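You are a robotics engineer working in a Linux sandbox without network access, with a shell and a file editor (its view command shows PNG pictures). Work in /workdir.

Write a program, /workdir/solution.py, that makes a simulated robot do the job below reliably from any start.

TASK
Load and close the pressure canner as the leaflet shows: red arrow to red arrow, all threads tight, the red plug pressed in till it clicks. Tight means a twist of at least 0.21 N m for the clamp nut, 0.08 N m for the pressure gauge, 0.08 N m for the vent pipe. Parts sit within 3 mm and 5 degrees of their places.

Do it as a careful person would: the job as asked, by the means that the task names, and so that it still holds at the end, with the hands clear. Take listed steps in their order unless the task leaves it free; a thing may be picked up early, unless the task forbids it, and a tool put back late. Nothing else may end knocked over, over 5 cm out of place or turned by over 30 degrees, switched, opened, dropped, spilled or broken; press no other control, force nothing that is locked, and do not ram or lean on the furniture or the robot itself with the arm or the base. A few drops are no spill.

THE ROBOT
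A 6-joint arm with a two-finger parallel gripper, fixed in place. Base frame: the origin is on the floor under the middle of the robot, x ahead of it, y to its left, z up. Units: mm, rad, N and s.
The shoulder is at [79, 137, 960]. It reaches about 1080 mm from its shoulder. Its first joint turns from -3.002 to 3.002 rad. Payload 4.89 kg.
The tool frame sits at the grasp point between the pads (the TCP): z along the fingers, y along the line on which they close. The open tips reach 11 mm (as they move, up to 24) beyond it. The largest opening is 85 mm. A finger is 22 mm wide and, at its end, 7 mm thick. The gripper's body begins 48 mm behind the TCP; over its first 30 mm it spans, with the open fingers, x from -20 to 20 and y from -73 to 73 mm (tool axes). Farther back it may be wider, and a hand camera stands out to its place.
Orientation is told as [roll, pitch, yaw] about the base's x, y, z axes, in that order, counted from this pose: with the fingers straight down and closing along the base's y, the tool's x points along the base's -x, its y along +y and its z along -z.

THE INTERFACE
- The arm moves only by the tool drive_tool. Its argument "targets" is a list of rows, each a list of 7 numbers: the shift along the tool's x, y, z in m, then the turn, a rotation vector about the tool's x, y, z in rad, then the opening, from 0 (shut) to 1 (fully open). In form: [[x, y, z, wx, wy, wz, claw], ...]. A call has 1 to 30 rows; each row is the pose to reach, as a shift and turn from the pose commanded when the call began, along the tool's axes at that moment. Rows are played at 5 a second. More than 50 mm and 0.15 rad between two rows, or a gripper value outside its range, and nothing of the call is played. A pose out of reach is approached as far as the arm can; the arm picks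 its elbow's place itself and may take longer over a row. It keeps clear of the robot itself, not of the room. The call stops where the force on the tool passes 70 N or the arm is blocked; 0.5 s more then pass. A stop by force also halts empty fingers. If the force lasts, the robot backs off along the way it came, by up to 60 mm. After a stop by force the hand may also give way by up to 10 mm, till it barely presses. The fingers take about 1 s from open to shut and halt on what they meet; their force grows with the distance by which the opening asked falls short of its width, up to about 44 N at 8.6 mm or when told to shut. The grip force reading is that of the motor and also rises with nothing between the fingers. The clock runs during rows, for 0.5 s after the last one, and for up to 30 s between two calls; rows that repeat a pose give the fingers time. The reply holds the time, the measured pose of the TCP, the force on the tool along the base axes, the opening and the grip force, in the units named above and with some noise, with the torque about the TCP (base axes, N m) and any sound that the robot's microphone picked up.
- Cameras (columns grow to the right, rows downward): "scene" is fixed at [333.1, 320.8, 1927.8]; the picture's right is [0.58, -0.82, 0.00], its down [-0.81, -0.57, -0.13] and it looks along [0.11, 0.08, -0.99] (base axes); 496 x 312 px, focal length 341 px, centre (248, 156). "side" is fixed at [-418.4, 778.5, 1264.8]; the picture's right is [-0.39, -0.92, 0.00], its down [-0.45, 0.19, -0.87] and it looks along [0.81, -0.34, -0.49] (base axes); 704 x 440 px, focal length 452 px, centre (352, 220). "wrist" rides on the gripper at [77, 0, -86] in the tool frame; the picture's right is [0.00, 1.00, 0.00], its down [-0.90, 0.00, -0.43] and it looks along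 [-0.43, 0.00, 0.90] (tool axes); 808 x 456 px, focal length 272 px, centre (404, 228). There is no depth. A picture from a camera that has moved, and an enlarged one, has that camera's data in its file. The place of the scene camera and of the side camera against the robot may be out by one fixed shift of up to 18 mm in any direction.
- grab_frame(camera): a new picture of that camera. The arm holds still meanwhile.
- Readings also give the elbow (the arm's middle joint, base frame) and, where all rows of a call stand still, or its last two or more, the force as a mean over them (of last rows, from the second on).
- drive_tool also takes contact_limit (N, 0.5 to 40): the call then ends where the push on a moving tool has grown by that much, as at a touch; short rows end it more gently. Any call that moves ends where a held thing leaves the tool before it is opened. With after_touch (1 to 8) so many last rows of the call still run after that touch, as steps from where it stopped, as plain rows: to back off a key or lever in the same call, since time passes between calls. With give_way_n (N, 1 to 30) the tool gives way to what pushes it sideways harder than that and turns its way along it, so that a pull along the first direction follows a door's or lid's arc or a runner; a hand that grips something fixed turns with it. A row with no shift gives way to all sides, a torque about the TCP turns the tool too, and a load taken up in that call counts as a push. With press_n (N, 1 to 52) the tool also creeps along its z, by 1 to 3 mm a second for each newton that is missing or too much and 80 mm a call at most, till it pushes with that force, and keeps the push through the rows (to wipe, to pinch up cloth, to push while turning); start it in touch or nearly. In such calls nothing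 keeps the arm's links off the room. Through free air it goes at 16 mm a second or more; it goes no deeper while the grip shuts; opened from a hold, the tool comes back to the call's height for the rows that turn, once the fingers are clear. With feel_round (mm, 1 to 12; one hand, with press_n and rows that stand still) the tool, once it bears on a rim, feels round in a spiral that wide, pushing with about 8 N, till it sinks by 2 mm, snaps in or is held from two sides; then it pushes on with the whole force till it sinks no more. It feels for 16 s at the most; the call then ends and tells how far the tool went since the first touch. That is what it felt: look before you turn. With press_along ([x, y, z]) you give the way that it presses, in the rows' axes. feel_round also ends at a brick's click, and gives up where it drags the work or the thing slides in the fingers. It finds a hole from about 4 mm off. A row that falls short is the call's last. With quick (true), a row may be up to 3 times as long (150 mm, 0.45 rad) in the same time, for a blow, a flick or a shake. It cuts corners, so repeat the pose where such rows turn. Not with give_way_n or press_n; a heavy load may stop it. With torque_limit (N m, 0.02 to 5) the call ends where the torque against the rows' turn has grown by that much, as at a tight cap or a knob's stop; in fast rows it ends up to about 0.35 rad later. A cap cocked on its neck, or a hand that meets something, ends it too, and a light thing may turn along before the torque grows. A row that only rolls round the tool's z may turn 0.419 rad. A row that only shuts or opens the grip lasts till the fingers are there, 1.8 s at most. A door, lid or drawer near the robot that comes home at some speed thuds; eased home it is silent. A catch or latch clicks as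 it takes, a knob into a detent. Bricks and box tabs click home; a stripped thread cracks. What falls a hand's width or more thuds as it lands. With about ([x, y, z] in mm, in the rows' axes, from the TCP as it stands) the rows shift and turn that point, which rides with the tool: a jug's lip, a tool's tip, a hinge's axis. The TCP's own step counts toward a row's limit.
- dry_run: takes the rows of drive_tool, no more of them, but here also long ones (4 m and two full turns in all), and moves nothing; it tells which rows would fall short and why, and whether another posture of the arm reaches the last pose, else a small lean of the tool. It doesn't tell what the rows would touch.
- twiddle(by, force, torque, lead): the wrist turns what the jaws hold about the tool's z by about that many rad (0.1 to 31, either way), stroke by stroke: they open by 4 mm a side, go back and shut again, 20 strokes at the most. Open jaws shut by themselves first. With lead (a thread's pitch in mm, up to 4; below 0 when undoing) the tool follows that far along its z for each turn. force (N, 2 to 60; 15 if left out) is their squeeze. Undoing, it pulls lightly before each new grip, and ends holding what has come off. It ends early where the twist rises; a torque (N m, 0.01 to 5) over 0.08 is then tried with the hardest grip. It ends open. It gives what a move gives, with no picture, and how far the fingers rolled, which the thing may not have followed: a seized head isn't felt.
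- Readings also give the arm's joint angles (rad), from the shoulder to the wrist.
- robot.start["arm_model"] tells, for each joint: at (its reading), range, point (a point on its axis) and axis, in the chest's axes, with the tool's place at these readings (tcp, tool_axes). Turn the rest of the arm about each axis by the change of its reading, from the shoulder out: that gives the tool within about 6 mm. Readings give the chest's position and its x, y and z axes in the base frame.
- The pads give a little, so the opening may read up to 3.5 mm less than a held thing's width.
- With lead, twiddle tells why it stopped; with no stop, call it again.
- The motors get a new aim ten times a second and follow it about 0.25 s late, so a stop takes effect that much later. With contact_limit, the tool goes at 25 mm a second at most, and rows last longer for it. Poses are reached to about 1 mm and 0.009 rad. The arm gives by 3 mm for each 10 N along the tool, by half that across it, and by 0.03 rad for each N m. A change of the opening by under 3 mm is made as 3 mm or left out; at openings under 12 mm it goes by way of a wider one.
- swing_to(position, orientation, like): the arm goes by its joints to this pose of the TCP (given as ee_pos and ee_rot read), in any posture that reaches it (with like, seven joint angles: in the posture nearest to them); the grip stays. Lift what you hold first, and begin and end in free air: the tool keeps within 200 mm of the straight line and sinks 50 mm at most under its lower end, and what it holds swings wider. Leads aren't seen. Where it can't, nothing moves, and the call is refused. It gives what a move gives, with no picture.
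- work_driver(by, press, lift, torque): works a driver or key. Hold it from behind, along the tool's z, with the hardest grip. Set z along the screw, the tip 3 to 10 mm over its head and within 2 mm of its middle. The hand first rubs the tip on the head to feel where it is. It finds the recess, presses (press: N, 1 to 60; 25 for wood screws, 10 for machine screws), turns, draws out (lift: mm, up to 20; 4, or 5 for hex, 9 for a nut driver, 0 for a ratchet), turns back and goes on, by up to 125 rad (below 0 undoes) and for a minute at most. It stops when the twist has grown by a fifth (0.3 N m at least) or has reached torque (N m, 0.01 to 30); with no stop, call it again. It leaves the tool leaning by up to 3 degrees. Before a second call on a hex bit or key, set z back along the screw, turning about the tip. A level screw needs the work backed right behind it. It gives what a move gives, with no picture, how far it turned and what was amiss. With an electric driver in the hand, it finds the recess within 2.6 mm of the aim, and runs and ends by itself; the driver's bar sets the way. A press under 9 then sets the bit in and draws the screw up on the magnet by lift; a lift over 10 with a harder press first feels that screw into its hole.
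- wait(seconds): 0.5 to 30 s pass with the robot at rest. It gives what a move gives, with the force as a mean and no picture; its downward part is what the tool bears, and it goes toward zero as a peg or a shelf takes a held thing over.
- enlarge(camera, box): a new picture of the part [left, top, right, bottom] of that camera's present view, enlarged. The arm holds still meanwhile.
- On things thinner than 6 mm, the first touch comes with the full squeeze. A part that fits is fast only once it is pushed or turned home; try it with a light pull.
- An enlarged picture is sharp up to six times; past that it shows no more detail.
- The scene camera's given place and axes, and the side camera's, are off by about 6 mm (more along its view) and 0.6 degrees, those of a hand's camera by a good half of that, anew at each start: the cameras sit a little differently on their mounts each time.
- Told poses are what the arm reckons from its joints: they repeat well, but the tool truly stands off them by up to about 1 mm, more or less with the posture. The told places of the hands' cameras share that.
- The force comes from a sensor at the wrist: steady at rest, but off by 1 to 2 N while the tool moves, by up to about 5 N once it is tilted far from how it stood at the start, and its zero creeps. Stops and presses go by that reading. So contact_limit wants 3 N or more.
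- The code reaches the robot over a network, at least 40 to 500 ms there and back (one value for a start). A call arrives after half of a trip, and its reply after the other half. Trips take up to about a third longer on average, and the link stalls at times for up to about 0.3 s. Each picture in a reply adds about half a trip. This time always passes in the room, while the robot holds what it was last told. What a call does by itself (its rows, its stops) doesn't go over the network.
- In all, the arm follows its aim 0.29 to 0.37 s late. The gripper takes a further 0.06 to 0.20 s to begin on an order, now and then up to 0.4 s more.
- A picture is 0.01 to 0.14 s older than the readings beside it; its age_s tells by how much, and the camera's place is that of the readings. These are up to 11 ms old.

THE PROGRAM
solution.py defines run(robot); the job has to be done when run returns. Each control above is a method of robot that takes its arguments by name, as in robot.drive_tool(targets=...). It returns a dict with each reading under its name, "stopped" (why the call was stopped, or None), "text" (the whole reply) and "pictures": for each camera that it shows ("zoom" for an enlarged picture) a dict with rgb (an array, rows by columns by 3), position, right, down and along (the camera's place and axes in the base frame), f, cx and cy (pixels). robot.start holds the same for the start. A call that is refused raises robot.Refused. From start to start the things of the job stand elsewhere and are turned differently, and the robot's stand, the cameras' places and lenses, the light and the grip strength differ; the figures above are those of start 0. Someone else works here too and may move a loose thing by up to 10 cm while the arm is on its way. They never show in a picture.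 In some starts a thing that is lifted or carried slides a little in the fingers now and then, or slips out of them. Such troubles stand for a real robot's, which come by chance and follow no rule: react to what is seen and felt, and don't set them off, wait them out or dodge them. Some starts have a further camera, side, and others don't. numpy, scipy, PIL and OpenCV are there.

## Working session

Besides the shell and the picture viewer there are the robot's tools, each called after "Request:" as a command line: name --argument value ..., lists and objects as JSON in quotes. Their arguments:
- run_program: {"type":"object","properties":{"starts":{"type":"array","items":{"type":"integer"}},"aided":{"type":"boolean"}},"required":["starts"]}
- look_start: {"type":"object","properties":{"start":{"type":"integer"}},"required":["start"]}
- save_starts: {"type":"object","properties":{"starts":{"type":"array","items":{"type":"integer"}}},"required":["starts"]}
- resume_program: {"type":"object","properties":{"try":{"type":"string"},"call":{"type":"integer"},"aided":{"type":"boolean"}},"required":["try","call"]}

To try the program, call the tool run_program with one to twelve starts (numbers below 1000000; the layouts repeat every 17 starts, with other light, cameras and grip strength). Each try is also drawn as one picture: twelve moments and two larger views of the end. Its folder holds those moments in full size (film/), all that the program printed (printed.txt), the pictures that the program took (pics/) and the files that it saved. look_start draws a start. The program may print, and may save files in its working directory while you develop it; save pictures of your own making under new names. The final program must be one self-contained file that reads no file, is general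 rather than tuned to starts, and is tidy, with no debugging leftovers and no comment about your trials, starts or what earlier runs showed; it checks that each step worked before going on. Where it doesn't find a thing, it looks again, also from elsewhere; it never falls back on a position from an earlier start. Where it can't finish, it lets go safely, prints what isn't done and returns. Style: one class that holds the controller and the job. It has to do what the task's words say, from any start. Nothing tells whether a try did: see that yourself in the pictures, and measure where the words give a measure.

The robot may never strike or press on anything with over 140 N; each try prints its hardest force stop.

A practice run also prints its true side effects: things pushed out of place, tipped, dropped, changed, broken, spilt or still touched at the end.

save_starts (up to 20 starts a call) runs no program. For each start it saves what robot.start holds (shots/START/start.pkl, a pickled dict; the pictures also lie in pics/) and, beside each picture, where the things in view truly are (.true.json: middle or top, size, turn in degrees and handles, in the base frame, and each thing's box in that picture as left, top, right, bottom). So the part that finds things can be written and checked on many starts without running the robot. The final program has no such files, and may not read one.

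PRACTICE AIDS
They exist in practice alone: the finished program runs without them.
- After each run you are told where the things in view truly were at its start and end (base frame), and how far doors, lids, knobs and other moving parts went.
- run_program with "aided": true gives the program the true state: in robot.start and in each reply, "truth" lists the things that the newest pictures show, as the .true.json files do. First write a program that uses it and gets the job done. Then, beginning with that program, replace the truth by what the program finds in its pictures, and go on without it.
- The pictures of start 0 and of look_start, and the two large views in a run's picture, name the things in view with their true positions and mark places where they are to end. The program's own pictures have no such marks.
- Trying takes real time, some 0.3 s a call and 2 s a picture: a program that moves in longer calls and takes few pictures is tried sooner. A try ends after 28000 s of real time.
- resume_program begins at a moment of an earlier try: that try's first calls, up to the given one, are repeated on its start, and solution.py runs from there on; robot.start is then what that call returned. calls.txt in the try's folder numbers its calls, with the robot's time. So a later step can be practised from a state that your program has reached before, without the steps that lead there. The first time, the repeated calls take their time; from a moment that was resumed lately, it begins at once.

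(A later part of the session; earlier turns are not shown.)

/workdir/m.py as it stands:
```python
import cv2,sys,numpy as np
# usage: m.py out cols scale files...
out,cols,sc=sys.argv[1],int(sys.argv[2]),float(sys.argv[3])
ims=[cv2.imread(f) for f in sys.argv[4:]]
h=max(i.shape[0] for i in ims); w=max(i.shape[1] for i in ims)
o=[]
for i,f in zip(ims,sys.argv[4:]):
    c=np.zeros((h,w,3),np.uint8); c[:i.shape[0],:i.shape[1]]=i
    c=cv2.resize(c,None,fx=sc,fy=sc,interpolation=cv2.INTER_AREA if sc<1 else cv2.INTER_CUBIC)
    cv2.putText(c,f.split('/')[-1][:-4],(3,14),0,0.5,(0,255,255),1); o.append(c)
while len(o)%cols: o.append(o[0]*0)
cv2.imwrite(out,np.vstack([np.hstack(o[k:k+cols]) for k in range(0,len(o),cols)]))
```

```bash
cd /workdir && cat src/f_arm.py src/g_eyes.py
```

```text
BENCH_HEIGHT = 735.0   # nominal; it is measured at each start
ROLL_LIMIT = 2.9
STAND_OFF = 40.0


class CannerLoader:
    """The controller and the job.

    A thing is a dict with its kind, its frame and its state: loose, held, seated (put in its place) or fitted."""

    def __init__(self, robot):
        self.robot, self.reply = robot, robot.start
        self.aim, self.opening = self.tool(), FULL_OPENING
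        model = robot.start["arm_model"]
        points, axes = np.array(model["point"]), np.array(model["axis"])
        self.hub = points[0] + robot.start["chest position"]
        self.arm_length = sum(np.linalg.norm(np.cross(points[b] - points[a], axes[1])) for a, b in ((1, 3), (3, 4)))
        self.side_offset = (model["tcp"] - points[0]) @ axes[1]
        self.wrist_offset = abs((points[6] - points[5]) @ axes[5])
        self.hand_length = (model["tcp"] - points[5]) @ axes[6]
        self.table_z, self.table_colour = BENCH_HEIGHT, None
        self.wide_view = self.view_of(robot.start["pictures"]["wrist"])
        self.camera = inverse(self.aim) @ self.wide_view["frame"]
        self.mount = np.eye(4)
        self.things, self.held, self.lost_at, self.clicked = [], None, None, False
        self.survey_points, self.bare_spots, self.walls = [], np.empty((0, 3)), np.empty((0, 4))

    # ------------------------------------------------------------ the arm

    def tool(self):
        return pose(self.reply["ee_pos"], Rotation.from_euler("xyz", self.reply["ee_rot"]).as_matrix() @ TOOL_DOWN)

    def wrist(self, position, along):
        """For a TCP and a tool axis: the tool's axes with the last joint at zero, the wrist's joints, the reach to spare."""
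        centre = position - self.hand_length * along
        offset = centre - self.hub
        heading = np.arctan2(offset[1], offset[0]) - np.arcsin(min(1, self.side_offset / np.hypot(*offset[:2])))
        side = polar(1, heading + np.pi / 2)
        inward = unit(np.cross(side, along))
        joints = centre + np.array([0 * side, self.wrist_offset * inward, self.wrist_offset * inward - self.side_offset * side])
        stretch = np.linalg.norm(joints[2] - self.hub)
        return np.column_stack([inward, np.cross(along, inward), along]), joints, min(self.arm_length - stretch, stretch - 220)

    def spare_reach(self, frame):
        return self.wrist(frame[:3, 3], frame[:3, 2])[2]

    def roll_of(self, frame):
        """The last joint's angle in that pose."""
        axes = self.wrist(frame[:3, 3], frame[:3, 2])[0]
        return np.arctan2(frame[:3, 0] @ axes[:, 1], frame[:3, 0] @ axes[:, 0])

    def rolled(self, position, along, roll):
        return spun(pose(position, self.wrist(position, along)[0]), roll)

    def between(self, start, end, shares):
        """Poses on the way from start to end. The last joint turns evenly and so never meets its stops."""
        rolls = self.roll_of(start), self.roll_of(end)
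        blends = [start + share * (end - start) for share in shares]
        return [self.rolled(blend[:3, 3], unit(blend[:3, 2]), rolls[0] + share * (rolls[1] - rolls[0]))
                for blend, share in zip(blends, shares)]

    def row(self, shift=(0, 0, 0), rotation=(0, 0, 0)):
        return [*np.divide(shift, 1000.0).tolist(), *map(float, rotation), float(self.opening / FULL_OPENING)]

    def play(self, rows, end, **options):
        """Plays rows that lead to the pose end. Gives the reason if they were cut short."""
        self.reply = self.robot.drive_tool(targets=rows, **options)
        self.clicked |= any(sound in self.reply["text"].partition("heard")[2] for sound in ("snap", "click"))
        stopped, lag = self.reply["stopped"], inverse(end) @ self.tool()
        astray = (np.linalg.norm(lag[:3, 3]) > 2 + 0.3 * np.linalg.norm(self.reply["ft_force"])
                  or np.linalg.norm(turn_of(lag[:3, :3])) > 0.015 + 0.04 * np.linalg.norm(self.reply["moment"]))
        self.aim = self.tool() if stopped or astray or "press_n" in options else end
        if self.held and self.reply["width"] < self.held["width"] - 6:
            thing, self.held = self.held, None
            self.lose(thing, self.tool() @ thing["hold"])
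            raise RuntimeError(f"the {thing['kind']} slipped out of the fingers")
        return stopped

    def follow(self, path, **options):
        steps = [inverse(self.aim) @ frame for frame in path]
        return self.play([self.row(step[:3, 3], turn_of(step[:3, :3])) for step in steps], path[-1], **options)

    def move(self, goal, tries=3):
        """Goes straight to a pose through free air, starting and ending softly."""
        probes = self.between(self.aim, goal, np.linspace(0, 1, 13))
        angle = 12 * max(np.linalg.norm(turn_of(a[:3, :3].T @ b[:3, :3])) for a, b in zip(probes, probes[1:]))
        pace = max(np.linalg.norm((goal - self.aim)[:3, 3]) / 45, angle / 0.135)
        legs = int(max(pace / 24, angle / 2.8)) + 1
        count = int(pace / legs) + 4
        speeds = np.minimum(np.minimum(np.arange(count), np.arange(count)[::-1]) + 1, 3)
        for end in self.between(self.aim, goal, np.arange(1, legs + 1) / legs):
            stopped = self.follow(self.between(self.aim, end, np.cumsum(speeds) / speeds.sum()))
            if stopped:
                raise RuntimeError(f"a move was stopped: {stopped}")
        if np.abs(self.aim - goal).max() > 0.012:
            if tries == 1:
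                raise RuntimeError("the arm does not get where it is sent")
            self.move(goal, tries - 1)

    def feel_to(self, goal, limit, slow=8.0):
        """Goes straight to a pose, slowly over its last mm, and ends at a touch. Gives whether it touched."""
        length = max(np.linalg.norm((goal - self.aim)[:3, 3]), 0.1)
        slow = min(slow, length)
        marks = np.concatenate([np.linspace(0, length - slow, int((length - slow) / 15) + 2)[1:],
                                np.linspace(length - slow, length, min(int(slow / 1.5), 16) + 2)[1:]])
        return bool(self.follow(self.between(self.aim, goal, marks / length), contact_limit=limit))

    def grip(self, opening):
        """Sets the fingers and gives the width they reach."""
        self.opening = float(np.clip(opening, 0, FULL_OPENING))
        self.play([self.row()] * 2, self.aim)
        return self.reply["width"]

    # ------------------------------------------------------------ keeping clear

    def obstacles(self, but=None):
        """Upright cylinders (x, y, top, radius) round all that stands in the way."""
        rows = [self.walls]
        for thing in self.things:
            shape, frame = PARTS[thing["kind"]]["shape"], thing["frame"]
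            if thing is but or thing is self.held:
                continue
            if frame[2, 2] > 0.99:
                rows.append(carried(shape, frame)["blocks"][:, [0, 1, 3, 4]])
            else:
                radii = np.maximum(shape["edges"][:, 12:], 2)
                rows.append(np.hstack([apply(frame, shape["edges"][:, :3]) + radii * UP, radii]))
        return np.vstack(rows)

    def distances(self, balls, obstacles):
        """How far each ball (x, y, z, radius) is from the nearest obstacle or the table."""
        low, high = balls[:, :2].min(0) - 170, balls[:, :2].max(0) + 170
        near = obstacles[np.all((obstacles[:, :2] > low) & (obstacles[:, :2] < high), axis=1)
                         & (obstacles[:, 2] > np.min(balls[:, 2] - balls[:, 3]) - 40)]
        beside = np.hypot(balls[:, :1] - near[:, 0], balls[:, 1:2] - near[:, 1]) - near[:, 3]
        above = balls[:, 2:3] - near[:, 2]
        apart = np.where((beside > 0) & (above > 0), np.hypot(beside, above), np.maximum(beside, above))
        return np.minimum(apart.min(axis=1, initial=1e3), balls[:, 2] - self.table_z) - balls[:, 3]

    def clearances(self, frame, opening, obstacles):
        """The room round the fingers' pieces, and round the hand's body, the camera and the wrist, in that pose."""
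        pieces = np.array(finger_pieces(opening))
        balls = np.vstack([table(apply(frame, HAND_BALLS[:, :3]), HAND_BALLS[:, 3:]),
                           table(self.wrist(frame[:3, 3], frame[:3, 2])[1], 58)])
        fingers = self.distances(table(apply(frame, pieces.reshape(-1, 3)), 0), obstacles)
        return fingers.reshape(len(pieces), -1).min(1), self.distances(balls, obstacles)

    def room(self, frame, obstacles):
        """The least room round the hand and its load."""
        rooms = list(self.clearances(frame, self.opening, obstacles))
        if self.held:
            rooms.append(self.distances(table(span(self.held["kind"], frame @ self.held["hold"]), 0), obstacles))
        return np.concatenate(rooms).min()

    def strain(self, frame, opening, obstacles):
        """How awkward a working pose is: about 0 for an easy one, infinite for an impossible one."""
        roll = abs(self.roll_of(frame))
        if roll > ROLL_LIMIT - 0.15 or self.spare_reach(frame) < 12 or frame[2, 2] > -0.55:
            return np.inf
        fingers, body = self.clearances(frame, opening, obstacles)
        if fingers.min() < 0.5 or body.min() < 3:
            return np.inf
        return np.sum(ramp(fingers, 10, 0) ** 2) + 3 * np.sum(ramp(body, 30, 0) ** 2) + 0.03 * roll

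    def lifted(self, frame, height):
        """The pose raised to that height, and drawn in as far as the reach asks."""
        frame = shifted(frame, (height - frame[2, 3]) * UP)
        for _ in range(20):
            if self.spare_reach(frame) < 8 and np.linalg.norm(frame[:2, 3] - self.hub[:2]) > 700:
                frame = shifted(frame, 4 * unit((self.hub - frame[:3, 3]) * (1, 1, 0)))
        return frame

    def travel(self, goal):
        """Goes up, across and down to a pose, as low as the things between allow."""
        obstacles = self.obstacles()
        for height in max(self.aim[2, 3], goal[2, 3]) + np.arange(0, 360, 15):
            start, end = self.lifted(self.aim, height), self.lifted(goal, height)
            count = int(max(gap(start, end) / 20, abs(self.roll_of(start) - self.roll_of(end)) / 0.2)) + 4
            if all(self.room(frame, obstacles) > 22 for frame in self.between(start, end, np.linspace(0, 1, count))):
                break
        for stop in (start, end, goal):
            if np.abs(stop - self.aim).max() > 0.01:
                self.move(stop)

    # ------------------------------------------------------------ looking

    def view_of(self, picture):
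        axes = Rotation.from_matrix(np.column_stack([picture[key] for key in ("right", "down", "along")])).as_matrix()
        classes = colour_classes(picture["rgb"], table_colour_of(picture["rgb"], self.table_colour))
        return {"rgb": picture["rgb"], "frame": pose(picture["position"], axes), "f": picture["f"], "blurred": {},
                "centre": np.array([picture["cx"], picture["cy"]]) - 0.5, "classes": classes,
                "ground": classes[TABLE], "region": table_region(classes)}

    def look(self, point=None, half=0.0):
        """A view from the wrist camera: all of it, or enlarged to half mm round a point."""
        if point is None:
            picture = self.robot.grab_frame(camera="wrist")["pictures"]["wrist"]
        else:
            pixel, depth = project(dict(self.wide_view, frame=self.tool() @ self.camera @ self.mount), point)
            whole = np.array(self.wide_view["rgb"].shape[1::-1])
            size = whole * np.clip(half * self.wide_view["f"] / depth / whole[1], 1 / 12, 1 / 2)
            pixel = np.clip(pixel, size, whole - size)
            box = np.rint([*(pixel - size), *(pixel + size)]).astype(int).tolist()
            picture = self.robot.enlarge(camera="wrist", box=box)["pictures"]["zoom"]
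        view = self.view_of(picture)
        view["frame"] = view["frame"] @ self.mount
        view["free"] = free_pixels(view, [apply(self.tool(), piece) for piece in finger_pieces(self.reply["width"])])
        canner = free_pixels(view, [span(thing["kind"], thing["frame"]) for thing in self.borne("pot")[:1]])
        view["ground"] = np.maximum(view["ground"], 0.7 * (1 - canner), dtype=np.float16)
        return view

    def past_load(self, view):
        """The view without what the held thing hides."""
        if not self.held:
            return view
        return dict(view, free=view["free"] * free_pixels(view, [span(self.held["kind"], self.tool() @ self.held["hold"])]))

    def viewpoint(self, point, distance, roll=0.0, lean=0.0, slant=0.25):
        """A free pose from which the camera sees the point, its line of sight that far off the tool's axis."""
        outward, obstacles = unit((point - self.hub) * (1, 1, 0)), self.obstacles()
        for _ in range(60):
            along = outward * np.sin(lean) - UP * np.cos(lean)
            frame = pose(point)
            for _ in range(4):
                axes = self.rolled(frame[:3, 3], along, roll)[:3, :3]
                frame = pose(point - axes @ (self.camera[:3, 3] + distance * polar(-np.sin(slant), 0, np.cos(slant))), axes)
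            if self.spare_reach(frame) < 25:
                lean += 0.05
            elif self.room(frame, obstacles) < 25:
                distance += 20
            else:
                return frame
        raise RuntimeError("no viewpoint is in reach")

    def share_seen(self, point, frame, obstacles):
        """How much of the place round a point the camera sees past the obstacles, with the tool in that pose."""
        blocks = np.insert(obstacles[obstacles[:, 2] > point[2] + 10], 2, 0, axis=1)
        return unhidden(blocks, point + polar(12, angles(8)), (frame @ self.camera)[:3, 3]).mean()

    def look_round(self, point, distance, half=None, but=None):
        """Two views of a place, from different sides from which the least is in the way."""
        obstacles, options = self.obstacles(but), []
        for roll in (-0.7, 0.7, -1.5, 1.5, -2.4, 2.4):
            frame = self.viewpoint(point, distance, roll, slant=0.3)
            seen = self.share_seen(point, frame, obstacles)
            options.append((0.1 * abs(roll) + 0.05 * abs(roll - self.roll_of(self.aim)) - seen, roll, frame))
        options.sort(key=lambda option: option[0])
        second = next(option for option in options if abs(wrap(option[1] - options[0][1])) > 1.3)
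        views = []
        for _, _, frame in (options[0], second):
            self.travel(frame)
            views.append(self.past_load(self.look(point, half) if half else self.look()))
        return views

    def plan_survey(self):
        """Chooses points to look at, on two arcs across the table. The scene camera tells where the table is."""
        scene = self.view_of(self.robot.start["pictures"]["scene"])
        rows, columns = np.nonzero((scene["classes"][TABLE] > 0.7) & (scene["region"] > 0))
        if not len(rows):
            raise RuntimeError("the table is not to be seen")
        foot = np.array([*self.hub[:2], self.table_z])
        x, y, _ = np.median(on_level(scene, np.column_stack([columns, rows]), self.table_z), axis=0) - foot
        heading = np.arctan2(y, x)
        self.travel(self.viewpoint(foot + polar(600, heading), 520, slant=0.2))
        view = self.look()
        for radius, order in ((560, 1), (850, -1)):
            arc = foot + polar(radius, heading + np.arange(-900, 901, 10) / radius)
            arc = arc[sample(np.float32(view["region"]), project(view, arc)[0][None])[0] > 0.5]
            if len(arc) > 30:
                stops = np.linspace(14, len(arc) - 15, (len(arc) - 30) // 45 + 2)
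                self.survey_points += list(arc[stops.astype(int)][::order])

    def survey(self, roll=0.0):
        views = []
        for point in self.survey_points:
            self.travel(self.viewpoint(point, 450, roll, slant=0.2))
            views.append(self.past_load(self.look()))
        return views

    def calibrate(self, pot, views):
        """Looks at the pot from all round, and so measures its place, the table's height and how the camera sits."""
        rim, close = apply(pot["frame"], POT_RIM * UP), []
        for distance, roll, lean in ((330, -2.6, 0), (230, -1.1, -0.1), (300, 0, 0.45), (230, 1.1, -0.1), (330, 2.6, 0.3)):
            self.travel(self.viewpoint(rim, distance, roll, lean))
            close.append(self.look(rim, 150))
        frame, support, mount = fit_pot_and_camera(pot["frame"], close, views)
        if support < 0.6:
            raise RuntimeError("the views of the pot do not agree")
        pot["frame"], self.mount, self.table_z = frame, mount, frame[2, 3]
        for view in views:
            view["frame"] = view["frame"] @ mount

    def map_surroundings(self, views):
        """Finds the bare table, and the height of whatever else stands there, such as the leaflet or a wall.

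        A point is free air if some view shows the table behind it."""
        steps = np.arange(-1300, 1300, 15.0)
        cells = np.stack([*np.meshgrid(steps, steps), np.full((len(steps),) * 2, self.table_z)], -1)
        levels = np.arange(0, 300, 20.0)
        backdrops = [cv2.erode(np.float32(view["classes"][TABLE] > 0.6) * view["free"] * view["region"], np.ones((3, 3)))
                     for view in views]
        free = np.array([np.any([sample(backdrop, project(view, cells + level * UP)[0]) > 0.9
                                 for view, backdrop in zip(views, backdrops)], axis=0) for level in levels])
        bare = free[0]
        self.bare_spots = cells[cv2.distanceTransform(np.uint8(bare), cv2.DIST_L2, 5) * 15 > 60]
        taken = np.zeros(bare.shape, np.uint8)
        for thing in self.things:
            corners = np.int32(np.rint((span(thing["kind"], thing["frame"])[:, :2] - steps[0]) / 15))
            cv2.fillConvexPoly(taken, cv2.convexHull(corners), 1)
        other = np.uint8(~bare & (cv2.dilate(taken, np.ones((3, 3))) == 0))
        behind = np.any([sample(np.float32(bare), (self.hub[:2] + share * (cells[..., :2] - self.hub[:2]) - steps[0]) / 15) > 0.5
                         for share in np.linspace(0.3, 1, 30)], axis=0)
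        solid = (cv2.morphologyEx(other, cv2.MORPH_OPEN, np.ones((5, 5))) > 0) & behind
        solid &= cv2.dilate(np.uint8(bare), np.ones((17, 17))) > 0
        heights = np.where(free.any(0), levels[free.argmax(0)], levels[-1])
        self.walls = table((cells + heights[..., None] * UP)[solid], 8)

    def take_stock(self):
        """Finds the pot, calibrates the camera on it, and then finds everything else."""
        self.plan_survey()
        for roll in (0.0, 1.0, -1.0):
            views = self.survey(roll)
            self.table_colour = np.median([table_colour_of(view["rgb"], self.table_colour) for view in views], axis=0)
            pots = [pot for view in views for pot in detect([view], ["pot"], self.table_z)]
            self.things = [dict(pot, state="loose") for pot in sorted(pots, key=lambda pot: -pot["score"])[:1]]
            self.map_surroundings(views)
            try:
                if self.things:
                    self.calibrate(self.things[0], views)
                    self.things[0]["state"] = "fitted"
                    self.register(views, [kind for kind in PARTS if kind != "pot"])
                    return self.map_surroundings(views)
            except RuntimeError as trouble:
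                print(f"Looking again: {trouble}.")
        raise RuntimeError("the pot is not to be found")

    def register(self, views, kinds, near=None, level=None):
        """Adds the things that the views show, on the table or on a level of the canner, and that were not known."""
        known = [thing for thing in self.things if thing is not self.held
                 and (level is None or thing["kind"] not in BASES and span(thing["kind"], thing["frame"])[:, 2].max() > level + 5)]
        new = [dict(thing, state="loose", level=level) for thing in detect(views, kinds, level or self.table_z, near)
               if not any(overlap(thing, other) for other in known)
               and (level is None or thing["score"] > 0.5 and gap(thing["frame"], self.fitted("pot")["frame"]) < 125)]
        self.things += new
        return new

    def forget(self, thing):
        self.things = [other for other in self.things if other is not thing]

    def lose(self, thing, frame):
        self.forget(thing)
        self.lost_at = np.array([*frame[:2, 3], self.table_z])

    def levels(self):
        """The heights in and on the canner on which a fallen part may lie."""
        kinds = {thing["kind"] for thing in self.borne()}
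        if "lid" in kinds:
            return [self.table_z + LID_SEAT + LID_TOP]
        return [self.table_z + POT_FLOOR + RACK_PLATE * ("rack" in kinds) + 70 * k for k in range(1 + ("jar" in kinds))]

    def search(self, kind):
        """Looks for a part that is not known: first round where one was lost, then in the canner and all over the table."""
        rim, kinds = apply(self.fitted("pot")["frame"], POT_RIM * UP), look_alikes(kind)
        spot, self.lost_at = self.lost_at, None
        if spot is not None and self.register(self.look_round(spot, 340), kinds):
            return
        for roll in (0.0, 1.2, -1.2):
            views = self.look_round(rim, 260, 140)
            if any(self.register(views, [kind], level=level) for level in self.levels()):
                return
            if self.register(self.survey(roll), kinds):
                return

    def candidates(self, kind):
        """The loose things that may be of that kind; a look-alike counts till it has been seen from close by."""
        things = [thing for thing in self.things if thing["state"] == "loose" and
                  (thing["kind"] == kind or thing["kind"] in look_alikes(kind) and not thing.get("examined"))]
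        return sorted(things, key=lambda thing: (thing["kind"] != kind, not thing["level"], self.distance_of(thing)))

    def distance_of(self, thing):
        return gap(thing["frame"], pose(self.hub))

    def examine(self, kind):
        """Gives a loose part of that kind, freshly measured from close by."""
        self.opening = FULL_OPENING
        for _ in range(4):
            if self.lost_at is not None or not self.candidates(kind):
                self.search(kind)
            if not self.candidates(kind):
                break
            thing = self.candidates(kind)[0]
            middle = middle_of(thing["kind"], thing["frame"])
            size = np.linalg.norm(span(thing["kind"], thing["frame"]) - middle, axis=1).max()
            views = self.look_round(middle, 230 + size / 2, size + 30, but=thing)
            self.lose(thing, thing["frame"])
            for found in self.register(views, look_alikes(kind), middle, thing["level"]):
                if np.linalg.norm(middle_of(found["kind"], found["frame"]) - middle) < 30:
                    found["examined"], self.lost_at = True, None
                    if found["kind"] == kind:
                        return found
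        raise RuntimeError(f"the {kind} is not to be found")

    def fitted(self, kind):
        return next(thing for thing in self.things if thing["kind"] == kind and thing["state"] == "fitted")

    def borne(self, base=None):
        """The pot with all that it bears, or just one base (pot, rack or lid) with the small parts on it."""
        things = [thing for thing in self.things if thing["state"] in ("seated", "fitted")]
        return [thing for thing in things if base in (None, thing["kind"])
                or thing["kind"] not in BASES and SEATS[thing["kind"]]["base"] == base]

    def shape_of(self, things, frame):
        """The edges of these things in the given frame, with the whole canner to hide them."""
        def shapes(group):
            return join(*[carried(PARTS[thing["kind"]]["shape"], inverse(frame) @ thing["frame"]) for thing in group])
        return {"edges": shapes(things)["edges"], "blocks": shapes(self.borne())["blocks"]}

    def refit(self, base, views, doubt, reaches=(3, 2, 1.2, 0.8), starts=()):
        """Refines the place of the whole canner, or of one base on it. Gives whether the views bear it out."""
        things, before = self.borne(base), self.fitted(base or "pot")["frame"]
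        shape = self.shape_of(things, before)
        views, doubts = [self.past_load(view) for view in views], [doubt, doubt, min(doubt, 1), 1e-4, 1e-4, doubt / 100]
        frame, support, _ = best_fit_of(fit(shape, start, views, doubts, reaches) for start in (before, *starts))
        if support < 0.3:
            return False
        for thing in things:
            thing["frame"] = frame @ inverse(before) @ thing["frame"]
        return True

    def check_canner(self, views, doubt):
        """Makes sure that the canner stands where it stood. If it does not, finds it anew by the pot's red arrow."""
        if not self.refit(None, views, doubt):
            views = self.look_round(apply(self.fitted("pot")["frame"], POT_RIM * UP), 400)
            starts = [spun(frame, spin) for view in views for _, frame in guesses("pot", view, self.table_z)
                      for spin in (0, -0.06, 0.06)]
            self.refit(None, views, 10, (10, 6, 4, 2.5, 1.5, 1), starts)
            raise RuntimeError("the canner was not where it had been")

    def measure_hold(self, view):
        """Sees how the held part sits in the fingers: it may have slid down between the pads, or swung."""
        thing, tool = self.held, self.tool()
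        part, across = PARTS[thing["kind"]], unit(tool[:3, 1] * (1, 1, 0))
        axes = np.column_stack([np.cross(across, UP), across, UP])
        results = []
        for slide, play, handicap in ((0, 0.15, 0), (6, 0.15, 0.03), (0, 2, 0.12), (6, 2, 0.15)):
            frame, support, _ = fit_turns(part["shape"], part["period"] * (part["period"] <= 60),
                                          shifted(tool @ thing["hold"], -slide * UP), [view],
                                          [play, 0.3, 2, 0.01, 0.05, 0.06], (5, 3.5, 2.5, 1.5, 1, 0.7), axes=axes)
            results.append((support - handicap, frame))
        support, frame = max(results, key=lambda result: result[0])
        if support > 0.3:
            thing["hold"] = inverse(tool) @ frame
```

```bash
cd /workdir && cat src/h_job.py
```

```text
    # ------------------------------------------------------------ planning a grasp

    def seat(self, kind, number, like=np.eye(4)):
        """The frame of a part in its place, in that of its turns which is nearest to the frame like."""
        spec = SEATS[kind]
        seat = self.fitted(spec["base"])["frame"] @ pose(spec["places"][number])
        return spun(seat, min(spec.get("turns", [0]), key=lambda spin: abs(wrap(yaw_of(seat) + spin - yaw_of(like)))))

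    def seats(self, kind, number):
        """All the frames in which a part may be put into its place."""
        seat = shifted(self.seat(kind, number), SEATS[kind]["rest"] * UP)
        return [spun(seat, spin) for spin in SEATS[kind].get("turns", angles(24))]

    def grasps(self, thing):
        """Ways to take a part, the plainest first: (cost, the tool's frame in the part's, width, opening)."""
        kind, frame = thing["kind"], thing["frame"]
        height, width, lowest = PARTS[kind]["grip"]
        length = hull_points(PARTS[kind]["shape"])[:, 2].max()
        level = np.arctan2(frame[2, 1], frame[2, 0])
        flats = PARTS[kind].get("flats", 24)
        spins = np.pi / 2 + np.arange(flats) * 2 * np.pi / flats if abs(frame[2, 2]) > 0.99 else (level, level + np.pi)
        grips = [(height, width, turn(spin * UP) @ turn([0, lean, 0]) @ TOOL_DOWN, lean) for spin in spins
                 for lean in np.radians(np.arange(-180, 180, 5))]
        if abs(frame[2, 2]) < 0.15 and length < 65:
            grips += [(length / 2, length, turn((level + lean) * UP) @ turn([0, np.pi / 2, 0]) @ TOOL_DOWN
                       @ turn(side * UP), np.pi / 2) for side in (-np.pi / 2, np.pi / 2) for lean in np.radians(np.arange(-50, 51, 5))]
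        options = []
        for height, width, axes, lean in grips:
            sideways, _, down = frame[2, :3] @ axes
            if down > -0.6:
                continue
            above_ground = apply(frame, height * UP)[2] - (thing["level"] or self.table_z)
            for aside in (0, -2, 2, -4, 4):
                depth = min(10, (above_ground - 2 + aside * sideways - 11 * abs(sideways)) / -down)
                if np.cos(lean) > 0.5:
                    depth = min(depth, (height - lowest + aside * axes[2, 0] - 11 * abs(axes[2, 0])) / np.cos(lean))
                grasp = pose(height * UP + axes @ (aside, 0, depth - tip_reach(width)), axes)
                slants = np.array([np.arccos(min(-down, 1)), abs(lean)])
                cost = np.sum(3 * slants + 2 * slants ** 2 + 1.5 * (slants > 0.04)) + 0.15 * abs(aside) + 0.3 * max(0, 5 - depth)
                if depth > 0.5:
                    options += [(cost + extra, grasp, width, width + margin) for margin, extra in ((22, 0), (10, 0.4))]
        return sorted(options, key=lambda option: option[0])

    def best_seat(self, seats, grasp, width, obstacles):
        """Of these frames for the part, the one that is easiest for the hand: (strain, frame)."""
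        return min(((self.strain(seat @ grasp, width + 9, obstacles), seat) for seat in seats), key=lambda s: s[0])

    def plan(self, thing, seats):
        """The best way to take a thing so that it can be put in one of these frames: (grasp, width, opening), or None."""
        obstacles, best, least = self.obstacles(but=thing), None, np.inf
        placing = {}
        for cost, grasp, width, opening in self.grasps(thing):
            if cost >= least:
                break
            tool = thing["frame"] @ grasp
            before = tool @ pose(-STAND_OFF * UP)
            if min(self.spare_reach(before), self.spare_reach(shifted(tool, 30 * UP))) < 8:
                continue
            cost += self.strain(tool, opening, obstacles)
            if cost < least and self.strain(before, opening, obstacles) < np.inf:
                cost += 1 - self.share_seen(middle_of(thing["kind"], thing["frame"]), before, obstacles)
                key = tuple(np.round([grasp[2, 0], grasp[2, 2], grasp[2, 3], width], 2)) if len(seats) > 4 else id(grasp)
                if key not in placing:
                    placing[key] = self.best_seat(seats, grasp, width, obstacles)[0]
                if cost + placing[key] < least:
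                    best, least = (grasp, width, opening), cost + placing[key]
        return best

    # ------------------------------------------------------------ taking and putting

    def pick(self, thing, grasp, width, opening):
        """Takes a thing, after a last look from just before it unless something hides it from there."""
        kind, before = thing["kind"], thing["frame"]
        self.opening = opening
        self.travel(before @ grasp @ pose(-STAND_OFF * UP))
        if self.share_seen(middle_of(kind, before), self.aim, self.obstacles(but=thing)) > 0.7:
            view = self.look()
            thing["frame"], support = fit_part(kind, before, [view], level=2, height=0.5, reaches=(4, 2.5, 1.5, 1))
            if support < 0.35 or gap(thing["frame"], before) > 5 or colour_match(kind, thing["frame"], view, 0)[0] < 0.15:
                self.lose(thing, before)
                raise RuntimeError(f"the {kind} has been moved")
        frame = thing["frame"]
        goal = pose(frame[:3, 3], turn_between(before[:3, 2], frame[:3, 2]) @ before[:3, :3]) @ grasp
        self.aim = self.tool()
        self.move(goal @ pose(-(STAND_OFF - 8) * UP))
        self.feel_to(goal, 6)
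        if np.linalg.norm((self.tool() - goal)[:3, 3]) > 3:
            raise RuntimeError(f"the fingers met something on the way to the {kind}")
        reached = self.grip(0)
        if not width - 5 < reached < width + 4:
            self.grip(opening)
            raise RuntimeError(f"the fingers missed the {kind}")
        hold = inverse(self.tool()) @ frame
        hold[1, 3] -= apply(hold, grasp[2, 3] * UP)[1] if abs(hold[1, 2]) < 0.5 else 0
        thing.update(state="held", hold=hold, width=reached, grasp=grasp)
        self.held = thing

    def release(self, state):
        """Lets go of the held thing where it is."""
        thing, self.held = self.held, None
        thing.update(state=state, frame=self.tool() @ thing["hold"], level=None)
        self.grip(thing["width"] + 10)

    def withdraw(self):
        self.move(self.aim @ pose(-STAND_OFF * UP))

    def table_seats(self, thing):
        """Lists of frames on free, handy spots of the table: for the thing stood up, on its side if it lies on its head, or as it lies."""
        kind, frame = thing["kind"], thing["frame"]
        size = np.linalg.norm(span(kind, frame) - middle_of(kind, frame), axis=1).max()
        tall = self.obstacles(but=thing) + (0, 0, 1e3, 0)
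        rooms = self.distances(table(self.bare_spots + 500 * UP, size), tall)
        reaches = np.linalg.norm((self.bare_spots - self.hub)[:, :2], axis=1)
        costs = (np.linalg.norm(self.bare_spots - frame[:3, 3], axis=1) + 12 * np.maximum(0, 70 - rooms)
                 + 10 * np.maximum(0, abs(reaches - 640) - 150))
        spot = self.bare_spots[np.argmin(costs)]
        stances = [np.eye(3)] * (kind != "pipe") + [turn([0, np.pi / 2, 0])] * int(frame[2, 2] < -0.5) + [frame[:3, :3]]
        for axes in stances:
            lift = -span(kind, pose(axes=axes))[:, 2].min()
            yield [pose(spot + lift * UP, turn(spin * UP) @ axes) for spin in angles(24)]

    def set_down(self, seats):
        """Puts the held thing on the table in one of these frames."""
        thing = self.held
        _, seat = self.best_seat(seats, thing["grasp"], thing["width"], self.obstacles())
        self.travel(shifted(seat @ thing["grasp"], 25 * UP))
        self.measure_hold(self.look())
        self.aim = self.tool()
        goal = self.tool_for(seat)
        self.move(shifted(goal, 15 * UP))
        self.feel_to(shifted(goal, -4 * UP), 4, slow=12)
        self.release("loose")
        self.withdraw()

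    def fetch(self, kind, number):
        """Takes a part so that it can go to its place. One that lies too awkwardly is first moved to a better spot."""
        for _ in range(3):
            thing = self.examine(kind)
            plan = self.plan(thing, self.seats(kind, number))
            if plan:
                self.pick(thing, *plan)
                return thing
            for seats in self.table_seats(thing):
                plan = self.plan(thing, seats)
                if plan:
                    self.pick(thing, *plan)
                    self.set_down(seats)
                    break
            else:
                break
        raise RuntimeError(f"the {kind} cannot be taken as it lies")

    def tool_for(self, seat):
        """The tool's pose that puts the held part in this frame. A part whose turn is free is only set straight."""
        hold = self.held["hold"]
        if "turns" not in SEATS[self.held["kind"]]:
            now = self.aim @ hold
            seat = pose(seat[:3, 3], turn_between(now[:3, 2], seat[:3, 2]) @ now[:3, :3])
        return seat @ inverse(hold)

    def height_over(self, seat):
        return (self.tool() @ self.held["hold"])[2, 3] - seat[2, 3]

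    def sight_seat(self, kind, over):
        """Measures the base of the held part from where the load does not hide it; over is the hand's pose above it."""
        base = SEATS[kind]["base"]
        if kind in BASES:
            obstacles = self.obstacles()
            self.travel(min((over @ pose((0, side, -20)) for side in (-190, 190)), key=lambda frame:
                            gap(frame, self.aim) + 1e3 * (self.spare_reach(frame) < 20 or self.room(frame, obstacles) < 22)))
            views = [self.look()]
            self.measure_hold(views[0])
        elif base == "rack":
            self.travel(over)
            views = [self.look()]
        else:
            views = self.look_round(apply(self.fitted("lid")["frame"], BOSS_TOP * UP), 230, 135)
        self.check_canner(views, 1.5)
        self.refit(base, views, 1.0)

    def insert(self, thing, number):
        """Brings the held part over its place, lines it up by sight, lowers it by feel and lets go."""
        kind, spec, self.clicked = thing["kind"], SEATS[thing["kind"]], False
        _, seat = self.best_seat(self.seats(kind, number), thing["grasp"], thing["width"], self.obstacles())
        rise = (spec["hover"] - spec["rest"]) * UP
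        self.sight_seat(kind, shifted(seat @ thing["grasp"], rise))
        seat = self.seat(kind, number, like=seat) if "turns" in spec else pose(self.seat(kind, number)[:3, 3], seat[:3, :3])
        self.travel(shifted(seat @ thing["grasp"], spec["hover"] * UP))
        view = self.look()
        self.measure_hold(view)
        if kind not in BASES:
            self.check_canner([view], 0.01)
        self.aim = self.tool()
        goal = self.tool_for(seat)
        self.move(shifted(goal, (spec["hover"] - 4) * UP))
        error = (goal - self.tool())[:3, 3] * (1, 1, 0)
        self.feel_to(shifted(goal, 0.7 * error + (spec["rest"] - 4) * UP), 6, slow=22)
        first = self.height_over(seat) - spec["rest"]
        if first > 1.8:
            self.play([self.row()] * 3, self.aim, press_n=9, feel_round=3, press_along=(-UP @ self.aim[:3, :3]).tolist())
            if self.height_over(seat) - spec["rest"] > max(1.8, min(3, first - 2.5)):
                self.move(shifted(self.aim, (spec["hover"] - self.height_over(seat)) * UP))
                raise RuntimeError(f"the {kind} does not go into its place")
        self.release("seated")
        thing.update(number=number, lift=spec["rest"], snug=False)

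    # ------------------------------------------------------------ fastening

    def roll_by(self, angle, sink=0.0, step=0.41, **options):
        """Rolls about the tool's axis while sinking along it. Gives whether the roll was cut short."""
        count = int(abs(angle) / step) + 1
        rows = [self.row(share * sink * UP, share * angle * UP) for share in np.arange(1, count + 1) / count]
        return bool(self.play(rows, spun(self.aim @ pose(sink * UP), angle), **options))

    def twist(self):
        """The torque that the tool bears at rest, as a mean of a few readings."""
        return np.mean([self.reply["moment"][2]] + [self.robot.wait(seconds=0.5)["moment"][2] for _ in range(2)])

    def come_from_above(self, thing, height, roll):
        """Brings the open fingers upright round a part that stands in its place, the TCP at that height."""
        goal = self.rolled(np.array([*thing["frame"][:2, 3], height]), -UP, roll)
        if self.aim[2, 2] > -0.98 or gap(goal, self.aim) > 6 or self.aim[2, 3] > height + 8:
            self.travel(shifted(goal, STAND_OFF * UP))
            self.feel_to(goal, 6)
            if self.tool()[2, 3] > height + 3:
                raise RuntimeError(f"the fingers met something on the way to the {thing['kind']}")
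        else:
            square = self.rolled(goal[:3, 3], -UP, self.roll_of(self.aim))
            if np.abs(square - self.aim).max() > 0.05:
                self.move(square)
            self.roll_by(roll - self.roll_of(self.aim))

    def screw(self, thing, target):
        """Turns a threaded part down, stroke by stroke, till it takes the target twist."""
        kind, spec, place = thing["kind"], SEATS[thing["kind"]], thing["frame"][:2, 3]
        width, period = PARTS[kind]["grip"][1], np.radians(PARTS[kind]["period"])
        seat = self.seat(kind, thing["number"])
        square = yaw_of(self.rolled(seat[:3, 3], -UP, 0)) - yaw_of(thing["frame"]) - np.pi / 2
        first = -1.0 if thing["snug"] else -ROLL_LIMIT
        roll, turned = first + (square - first) % period, 0.0
        self.opening = width + 14
        while turned < 2 * np.pi * (spec["rest"] / PITCH + 2):
            self.come_from_above(thing, seat[2, 3] + thing["lift"] + spec["tips"] + tip_reach(width), roll)
            idle = self.reply["moment"][2]
            if not width - 3.5 < self.grip(width - 5) < width + 4:
                raise RuntimeError(f"the fingers find no {kind} to turn")
            stroke = ROLL_LIMIT - roll
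            sink = min(thing["lift"], stroke * PITCH / (2 * np.pi))
            thing["snug"] = (thing["snug"] or self.roll_by(stroke, sink, torque_limit=0.08)) and self.tighten(target, idle)
            stroke = self.roll_of(self.aim) - roll
            turned += stroke
            thing["lift"] = max(0, thing["lift"] - stroke * PITCH / (2 * np.pi))
            thing["frame"] = pose((*place, seat[2, 3] + thing["lift"]), turn((yaw_of(self.aim) - np.pi / 2) * UP))
            self.grip(width + 10)
            if thing["snug"]:
                if thing["lift"] > 3:
                    raise RuntimeError(f"the {kind} jams on its thread")
                return self.withdraw()
            roll = -ROLL_LIMIT + (roll + stroke + ROLL_LIMIT) % period
        raise RuntimeError(f"the {kind} does not get tight")

    def tighten(self, target, idle):
        """Turns on in small steps with the full grip. Gives whether the twist reached the target and most of it stays.

        A little less will do where the fingers begin to ride over the corners, for then they can give no more."""
        narrowest = self.grip(0)
        for step in range(40):
            twist, narrowest = self.reply["moment"][2] - idle, min(narrowest, self.reply["width"])
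            riding = self.reply["width"] > narrowest + 0.6
            if twist > target * (0.75 if riding else 1) and self.twist() - idle > 0.58 * target:
                return True
            if self.roll_of(self.aim) > ROLL_LIMIT or (step > 12 and twist < 0.04):
                return False
            self.roll_by(np.clip(0.25 * (target - twist), 0.035, 0.08))
        return False

    def press_home(self, thing):
        """Presses the plug with the shut fingertips till it clicks."""
        seat = self.seat(thing["kind"], thing["number"])
        top = span(thing["kind"], seat)[:, 2].max() + tip_reach(0)
        self.grip(0)
        goal = self.rolled(np.array([*thing["frame"][:2, 3], top]), -UP, self.roll_of(self.aim))
        self.travel(shifted(goal, 15 * UP))
        self.feel_to(goal, 4, slow=15)
        for force in (20, 35, 50):
            self.play([self.row()] * 12, self.aim, press_n=force)
            if self.clicked:
                thing["frame"] = seat
                return self.withdraw()
        raise RuntimeError("the plug does not click")

    # ------------------------------------------------------------ the job

    def inspect(self, thing):
        """Draws the hand back and looks whether a part sits in its place. One that does not counts as loose again."""
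        kind, period = thing["kind"], PARTS[thing["kind"]]["period"]
        self.withdraw()
        self.grip(max(self.opening, 60))
        seat = shifted(self.seat(kind, thing["number"], like=thing["frame"]), thing["lift"] * UP)
        thing["frame"], views = seat, [self.look()]
        for doubtful in (False, True):
            frame, support, _ = fit_turns(self.shape_of([thing], seat), period * (period <= 60), seat, views,
                                          [2, 2, 0.4, 0.02, 0.02, 0.06], (5, 3.5, 2.5, 1.5, 1, 0.7))
            twisted = abs(wrap(yaw_of(frame) - yaw_of(seat))) if kind in BASES else 0
            if support > 0.45 and np.linalg.norm((frame - seat)[:3, 3]) < 2.6 and max(twisted, tilt_of(frame)) < 0.07:
                place = frame[:2, 3] if kind in (*BASES, "jar") else (frame + seat)[:2, 3] / 2
                thing["frame"] = pose((*place, seat[2, 3]), turn(yaw_of(frame) * UP))
                return
            if not doubtful:
                views = self.look_round(middle_of(kind, seat), 230, 135, but=thing)
                self.check_canner(views, 1.5)
                seat = thing["frame"]
        if support > 0.45:
            thing.update(state="loose", frame=frame, level=frame[2, 3])
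        else:
            self.lose(thing, seat)
        raise RuntimeError(f"the {kind} does not sit in its place")

    def back_off(self):
        """Gets the hand clear after a step went wrong."""
        self.aim = self.tool()
        if not self.held:
            self.grip(min(self.reply["width"] + 10, FULL_OPENING))
        self.move(self.lifted(self.aim, self.aim[2, 3] + 30) if self.held else self.aim @ pose(-30 * UP))

    def persist(self, step, *details):
        """Carries out a step, and takes it up again as often as it goes wrong, up to ten times."""
        for attempt in range(10):
            try:
                if attempt:
                    self.back_off()
                return step(*details)
            except (RuntimeError, self.robot.Refused) as trouble:
                print(f"Trying again: {trouble}.")
        raise RuntimeError("a step went wrong ten times")

    def install(self, kind, number):
        """Fetches, seats, fastens and checks one part, from whatever state an earlier attempt left it in."""
        thing = self.held or next((thing for thing in self.things if thing["state"] == "seated"), None) or self.fetch(kind, number)
        if self.held:
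            self.insert(thing, number)
        if thing["lift"] == SEATS[kind]["rest"]:
            self.inspect(thing)
        if kind == "plug":
            self.press_home(thing)
        elif SEATS[kind]["rest"]:
            self.screw(thing, SEATS[kind]["twist"])
        thing["state"] = "fitted"

    def clamp(self):
        """Tightens the nuts crosswise and by stages, since each one bears on the others through the lid."""
        nuts = sorted((thing for thing in self.borne() if thing["kind"] == "nut"), key=lambda nut: nut["number"])
        for target in NUT_TWISTS:
            for nut in nuts:
                self.persist(self.screw, nut, target)

    def steps(self):
        """The leaflet's steps. Of the pipe and the gauge, which share a step, the nearer one comes first."""
        kinds = list(SEATS)
        nearest = {kind: min(map(self.distance_of, self.candidates(kind)[:1]), default=np.inf) for kind in ("pipe", "gauge")}
        kinds[kinds.index("pipe"):kinds.index("gauge") + 1] = sorted(nearest, key=nearest.get)
        return [(kind, number) for kind in kinds for number in range(len(SEATS[kind]["places"]))]

    def stand_clear(self):
        """Puts down what is still held and lifts the hand away."""
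        if self.held:
            self.set_down(list(self.table_seats(self.held))[-1])
        self.aim = self.tool()
        self.move(self.lifted(self.aim, max(self.aim[2, 3], self.table_z + 330)))

    def work(self):
        done = []
        try:
            self.take_stock()
            for kind, number in self.steps():
                self.persist(self.install, kind, number)
                if number == len(SEATS[kind]["places"]) - 1:
                    if kind == "nut":
                        self.clamp()
                    done.append(kind)
            print("The canner is loaded and closed.")
        except (RuntimeError, self.robot.Refused) as trouble:
            print(f"Stopped: {trouble}. Not done: {', '.join(kind for kind in SEATS if kind not in done)}.")
        try:
            self.persist(self.stand_clear)
        except RuntimeError:
            print("The hand could not be brought clear.")


def run(robot):
    CannerLoader(robot).work()
```

```bash
cd /workdir && cat dev.py load.py vw.py build.py lg.sh; ls runs
```

```text
# ======== development hooks
import pickle, time, functools, traceback
np.set_printoptions(precision=2, suppress=True, linewidth=200)
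LOG = []
STATE = dict(n=0, truth={}, robot=None, t=0, loader=None, depth=0)
NAMES = dict(pot='canner pot',lid='canner lid',rack='jar rack',jar='small relish jar',holder='fittings holder',gauge='pressure gauge',pipe='vent pipe',nut='clamp nut',weight='regulator weight',plug='safety plug')
MID = dict(pot=(0,-11.5,65),lid=(0,0,26),rack=(0,0,44),jar=(0,0,35),holder=(0,0,10),gauge=(0,0,21),pipe=(0,0,22),nut=(0,0,8.5),weight=(0,0,13),plug=(0,0,10.5))
def log(*a):
    with open('log.txt', 'a') as f: print('%6.1f #%d' % (STATE['t'], STATE['n']), *a, file=f)
_print = print
def print(*a, **k):
    if 'file' not in k: log('PRINT', *a); _print('#%d' % STATE['n'], *[str(x)[:150] for x in a])
    else: _print(*a, **k)
class Spy:
    def __init__(s, r): s.r = r; s.start = r.start; s.Refused = r.Refused
    def __getattr__(s, name):
        def call(**k):
            r = getattr(s.r, name)(**k); STATE['n'] += 1; STATE['t'] = r.get('time', STATE['t'])
            if 'truth' in r and r.get('pictures'): STATE['truth'] = r['truth']
            if name == 'drive_tool':
                extra = [l for l in r['text'].split('\n') if l.split(':')[0] not in ('time','ee_pos','ee_rot','ft_force','moment','width','gripper_force','joint angles','elbow','chest position','chest axes','mean force') and not l.startswith('stopped in') and not l.startswith('joints allow')]
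                opts = {a: b for a, b in k.items() if a != 'targets' and a != 'press_along'}
                if opts or r['stopped'] or extra or len(k['targets']) == 1 or STATE.get('verbose'):
                    log('   drive', len(k['targets']), opts, 'p', r['ee_pos'], 'F', r['ft_force'], 'Mz', r['moment'][2], 'w', r['width'], 'q6', r['joint angles'][6], (r['stopped'] or '')[:90], [e[:170] for e in extra] or '')
            return r
        return call
def vs_truth(kind, frame):
    ts = [t for t in STATE['truth'] if t['name'] == NAMES[kind]]
    if not ts: return ''
    c = apply(frame, MID[kind]); t = min(ts, key=lambda t: np.linalg.norm(c - t['centre']))
    return 'ERR %s tilt %d/%d yaw %d/%d' % (np.round(c - t['centre'], 1), np.degrees(tilt_of(frame)), t['tilt'], np.degrees(yaw_of(frame)), t['yaw'])
def tell(t): return '%s %.2f %s t%d' % (t['kind'], t.get('score', 0), np.round(t['frame'][:3, 3]).astype(int), np.degrees(tilt_of(t['frame'])))
def hook(name, before=None, after=None):
    f = getattr(CannerLoader, name)
    @functools.wraps(f)
    def g(self, *a, **k):
        if before: before(self, *a, **k)
        r = f(self, *a, **k)
        if after: after(self, r, *a, **k)
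        return r
    setattr(CannerLoader, name, g)
def overlay(shape, frame, view, tag):
    im = view['rgb'][:, :, ::-1].copy(); X = outline(shape, frame, view)[0]
    for u in project(view, X)[0]: cv2.circle(im, (int(u[0]*16), int(u[1]*16)), 12, (255, 0, 255), -1, cv2.LINE_AA, 4)
    cv2.imwrite('o%03d_%s.jpg' % (STATE['n'], tag), im)
_fit = fit
def fit(shape, frame, views, *a, **k):
    r = _fit(shape, frame, views, *a, **k); STATE.setdefault('fits', []).append((r[1], shape, frame, r[0], views)); STATE['fits'] = STATE['fits'][-14:]; return r
def best_fit(tag):
    if not STATE.get('fits'): return ''
    s, shape, f0, f1, views = max(STATE['fits'], key=lambda x: x[0]); overlay(shape, f1, views[0], tag); STATE['best'] = f1
    return 'sup %.2f d %s tilt %.1f dyaw %.1f' % (s, np.round((f1 - f0)[:3, 3], 1), np.degrees(np.arccos(min(1, f0[:3, 2] @ f1[:3, 2]))), np.degrees(wrap(yaw_of(f1) - yaw_of(f0))))
def clear(*a, **k): STATE['fits'] = []
def keep(self, r, *a, **k):
    pickle.dump(dict(rgb=r['rgb'], frame=r['frame'], f=r['f'], centre=r['centre'], tool=self.tool(), width=self.reply['width'], tc=self.table_colour, tz=self.table_z, truth=STATE['truth'], hold=self.held and self.held['hold']), open('w%03d.pkl' % STATE['n'], 'wb')) if KEEP else None
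def snapshot(self, kind, number):
    log('==== install', kind, number)
    pickle.dump({k: v for k, v in self.__dict__.items() if k not in ('robot', 'reply', 'wide_view')}, open('s%03d_%s%d.pkl' % (STATE['n'], kind, number), 'wb'))
hook('look', after=keep)
hook('install', before=snapshot)
hook('calibrate', before=clear, after=lambda s, r, pot, v: log('calib', s.mount[:3, 3], turn_of(s.mount[:3, :3]) * 1000, 'tz %.1f' % s.table_z, best_fit('cal'), vs_truth('pot', pot['frame'])))
hook('register', after=lambda s, r, *a, **k: log('register', '; '.join(tell(t) for t in r), vs_truth(r[0]['kind'], r[0]['frame']) if 0 < len(r) < 3 else ''))
hook('plan', after=lambda s, r, t, seats: log('plan', r and 'lean %d tilt %d roll %.1f w %.0f open %.0f at %s' % (np.degrees(np.arccos(np.clip(-r[0][2, 2], -1, 1))), np.degrees(np.arccos(np.clip(-(t['frame'] @ r[0])[2, 2], -1, 1))), s.roll_of(t['frame'] @ r[0]), r[1], r[2], np.round(r[0][:3, 3], 1))))
_fp = fit_part
def fit_part(kind, frame, views, **k):
    if 'reaches' in k: clear()
    r = _fp(kind, frame, views, **k)
    if 'reaches' in k: log('pregrasp', best_fit('pre'), 'col %.2f' % colour_match(kind, r[0], views[0], 0)[0], vs_truth(kind, r[0]))
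    return r
hook('pick', after=lambda s, r, t, *a: log('picked w', t['width']))
hook('measure_hold', before=lambda s, v: (clear(), STATE.update(h0=s.held['hold'].copy())), after=lambda s, r, v: log('hold', best_fit('hold'), 'moved', np.round((s.tool() @ (s.held['hold'] - STATE['h0']))[:3, 3], 1), vs_truth(s.held['kind'], s.tool() @ s.held['hold'])))
hook('refit', before=clear, after=lambda s, r, base, *a, **k: log('refit', base, r, best_fit('can%s' % (base or '')), vs_truth(base or 'pot', s.fitted(base or 'pot')['frame'])))
hook('height_over', after=lambda s, r, seat: log('   height over seat %.1f off %s' % (r, ((s.tool() @ s.held['hold']) - seat)[:2, 3])))
hook('tighten', after=lambda s, r, t, z: log('tighten', r, 'target %.2f' % t, 'zero %.3f' % z, 'last %.3f' % STATE.get('tw', 0)))
hook('screw', after=lambda s, r, t, z: log('screwed', t['kind'], t['number'], 'lift %.2f' % t['lift']))
hook('twist', after=lambda s, r: STATE.update(tw=r))
hook('inspect', before=clear, after=lambda s, r, t, *a: log('inspect', best_fit('insp'), vs_truth(t['kind'], t['frame'])))
def run(robot):
    if 'SNAP' in globals():
        loader = CannerLoader.__new__(CannerLoader); loader.__dict__.update(SNAP); loader.robot, loader.reply = Spy(robot), robot.start
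        loader.wide_view = loader.view_of(robot.grab_frame(camera='wrist')['pictures']['wrist'])
    else: loader = CannerLoader(Spy(robot))
    try:
        if 'special' in globals(): special(loader)
        else: loader.work()
    except Exception:
        log(traceback.format_exc()); _print(traceback.format_exc()[-700:])
    import resource; log('end cpu', time.process_time(), 'MB', resource.getrusage(0).ru_maxrss // 1000)
import numpy as np, cv2, pickle, glob, time, os
np.set_printoptions(precision=2,suppress=True,linewidth=170)
exec(compile(''.join(open(f).read() for f in sorted(glob.glob('/workdir/src/*.py'))),'all','exec'))
def draw(v,shape,fr,im=None,col=(255,0,255)):
    im=v['rgb'][:,:,::-1].copy() if im is None else im; X,T=outline(shape,fr,v)[:2]
    for u in project(v,X)[0]: cv2.circle(im,(int(u[0]*16),int(u[1]*16)),14,col,-1,cv2.LINE_AA,4)
    return im
NAMES=dict(pot='canner pot',lid='canner lid',rack='jar rack',jar='small relish jar',holder='fittings holder',gauge='pressure gauge',pipe='vent pipe',nut='clamp nut',weight='regulator weight',plug='safety plug')
MID=dict(pot=(0,-11.5,65),lid=(0,0,26),rack=(0,0,44),jar=(0,0,35),holder=(0,0,10),gauge=(0,0,21),pipe=(0,0,22),nut=(0,0,8.5),weight=(0,0,13),plug=(0,0,10.5))
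class Fake:
    Refused=ValueError
    def __init__(s,n): s.start=pickle.load(open(f'/workdir/shots/{n%17}/start.pkl','rb'))
def wview(f):
    p=pickle.load(open(f,'rb')); v=dict(p,blurred={})
    v['free']=free_pixels(v,[apply(p['tool'],c) for c in finger_pieces(p['width'])])
    v['classes']=colour_classes(p['rgb'],table_colour_of(p['rgb'],p['tc'])); v['ground']=v['classes'][TABLE]; v['region']=table_region(v['classes']); return v
def loader(f,n=0):
    L=CannerLoader(Fake(n)); L.__dict__.update(pickle.load(open(f,'rb'))); return L
# vw.py run cols scale first last  -> v/m.png
from load import *
import sys
run,cols,sc,a,b=sys.argv[1:6]
fs=[f for f in sorted(glob.glob(f'runs/{run}/w*.pkl'),key=lambda f:int(f.split('/w')[-1][:-4])) if int(a)<=int(f.split('/w')[-1][:-4])<=int(b)]
outs=[]
for f in fs:
    p=pickle.load(open(f,'rb')); o='v/%s.png'%f.split('/')[-1][:-4]; cv2.imwrite(o,p['rgb'][:,:,::-1]); outs.append(o)
os.system(f'python m.py v/m.png {cols} {sc} '+' '.join(outs)); os.system('rm '+' '.join(outs))
# usage: build.py [dev [extra.py]]   -> solution.py
import glob,sys
s=''.join(open(f).read() for f in sorted(glob.glob('/workdir/src/*.py')))
if len(sys.argv)>1:
    s+='\nKEEP = True\n'+open('/workdir/dev.py').read()+''.join(open(f).read() for f in sys.argv[2:])
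open('/workdir/solution.py','w').write(s); compile(s,'solution.py','exec')
#!/bin/bash
# lg.sh run from_pattern nlines
sed -e 's/"joints allow[^"]*",* *//; s/\[\]$//; s/stopped in row \([0-9]*\): the \([a-z]*\)[^[]*/STOP\1 \2 /' runs/$1/log.txt | grep -A$3 -m1 -- "$2" | cut -c1-220
002_start0
003_start0
004_start0
005_start0
006_start0
007_start0
007_start10
007_start11
007_start14
008_start1
008_start2
008_start4
009_start14
010_start0
010_start10
010_start11
010_start13
010_start7
010_start9
011_start0
012_start20
012_start22
012_start24
012_start27
012_start28
012_start40
015_start114
015_start118
015_start213
015_start219
015_start24
015_start27
```

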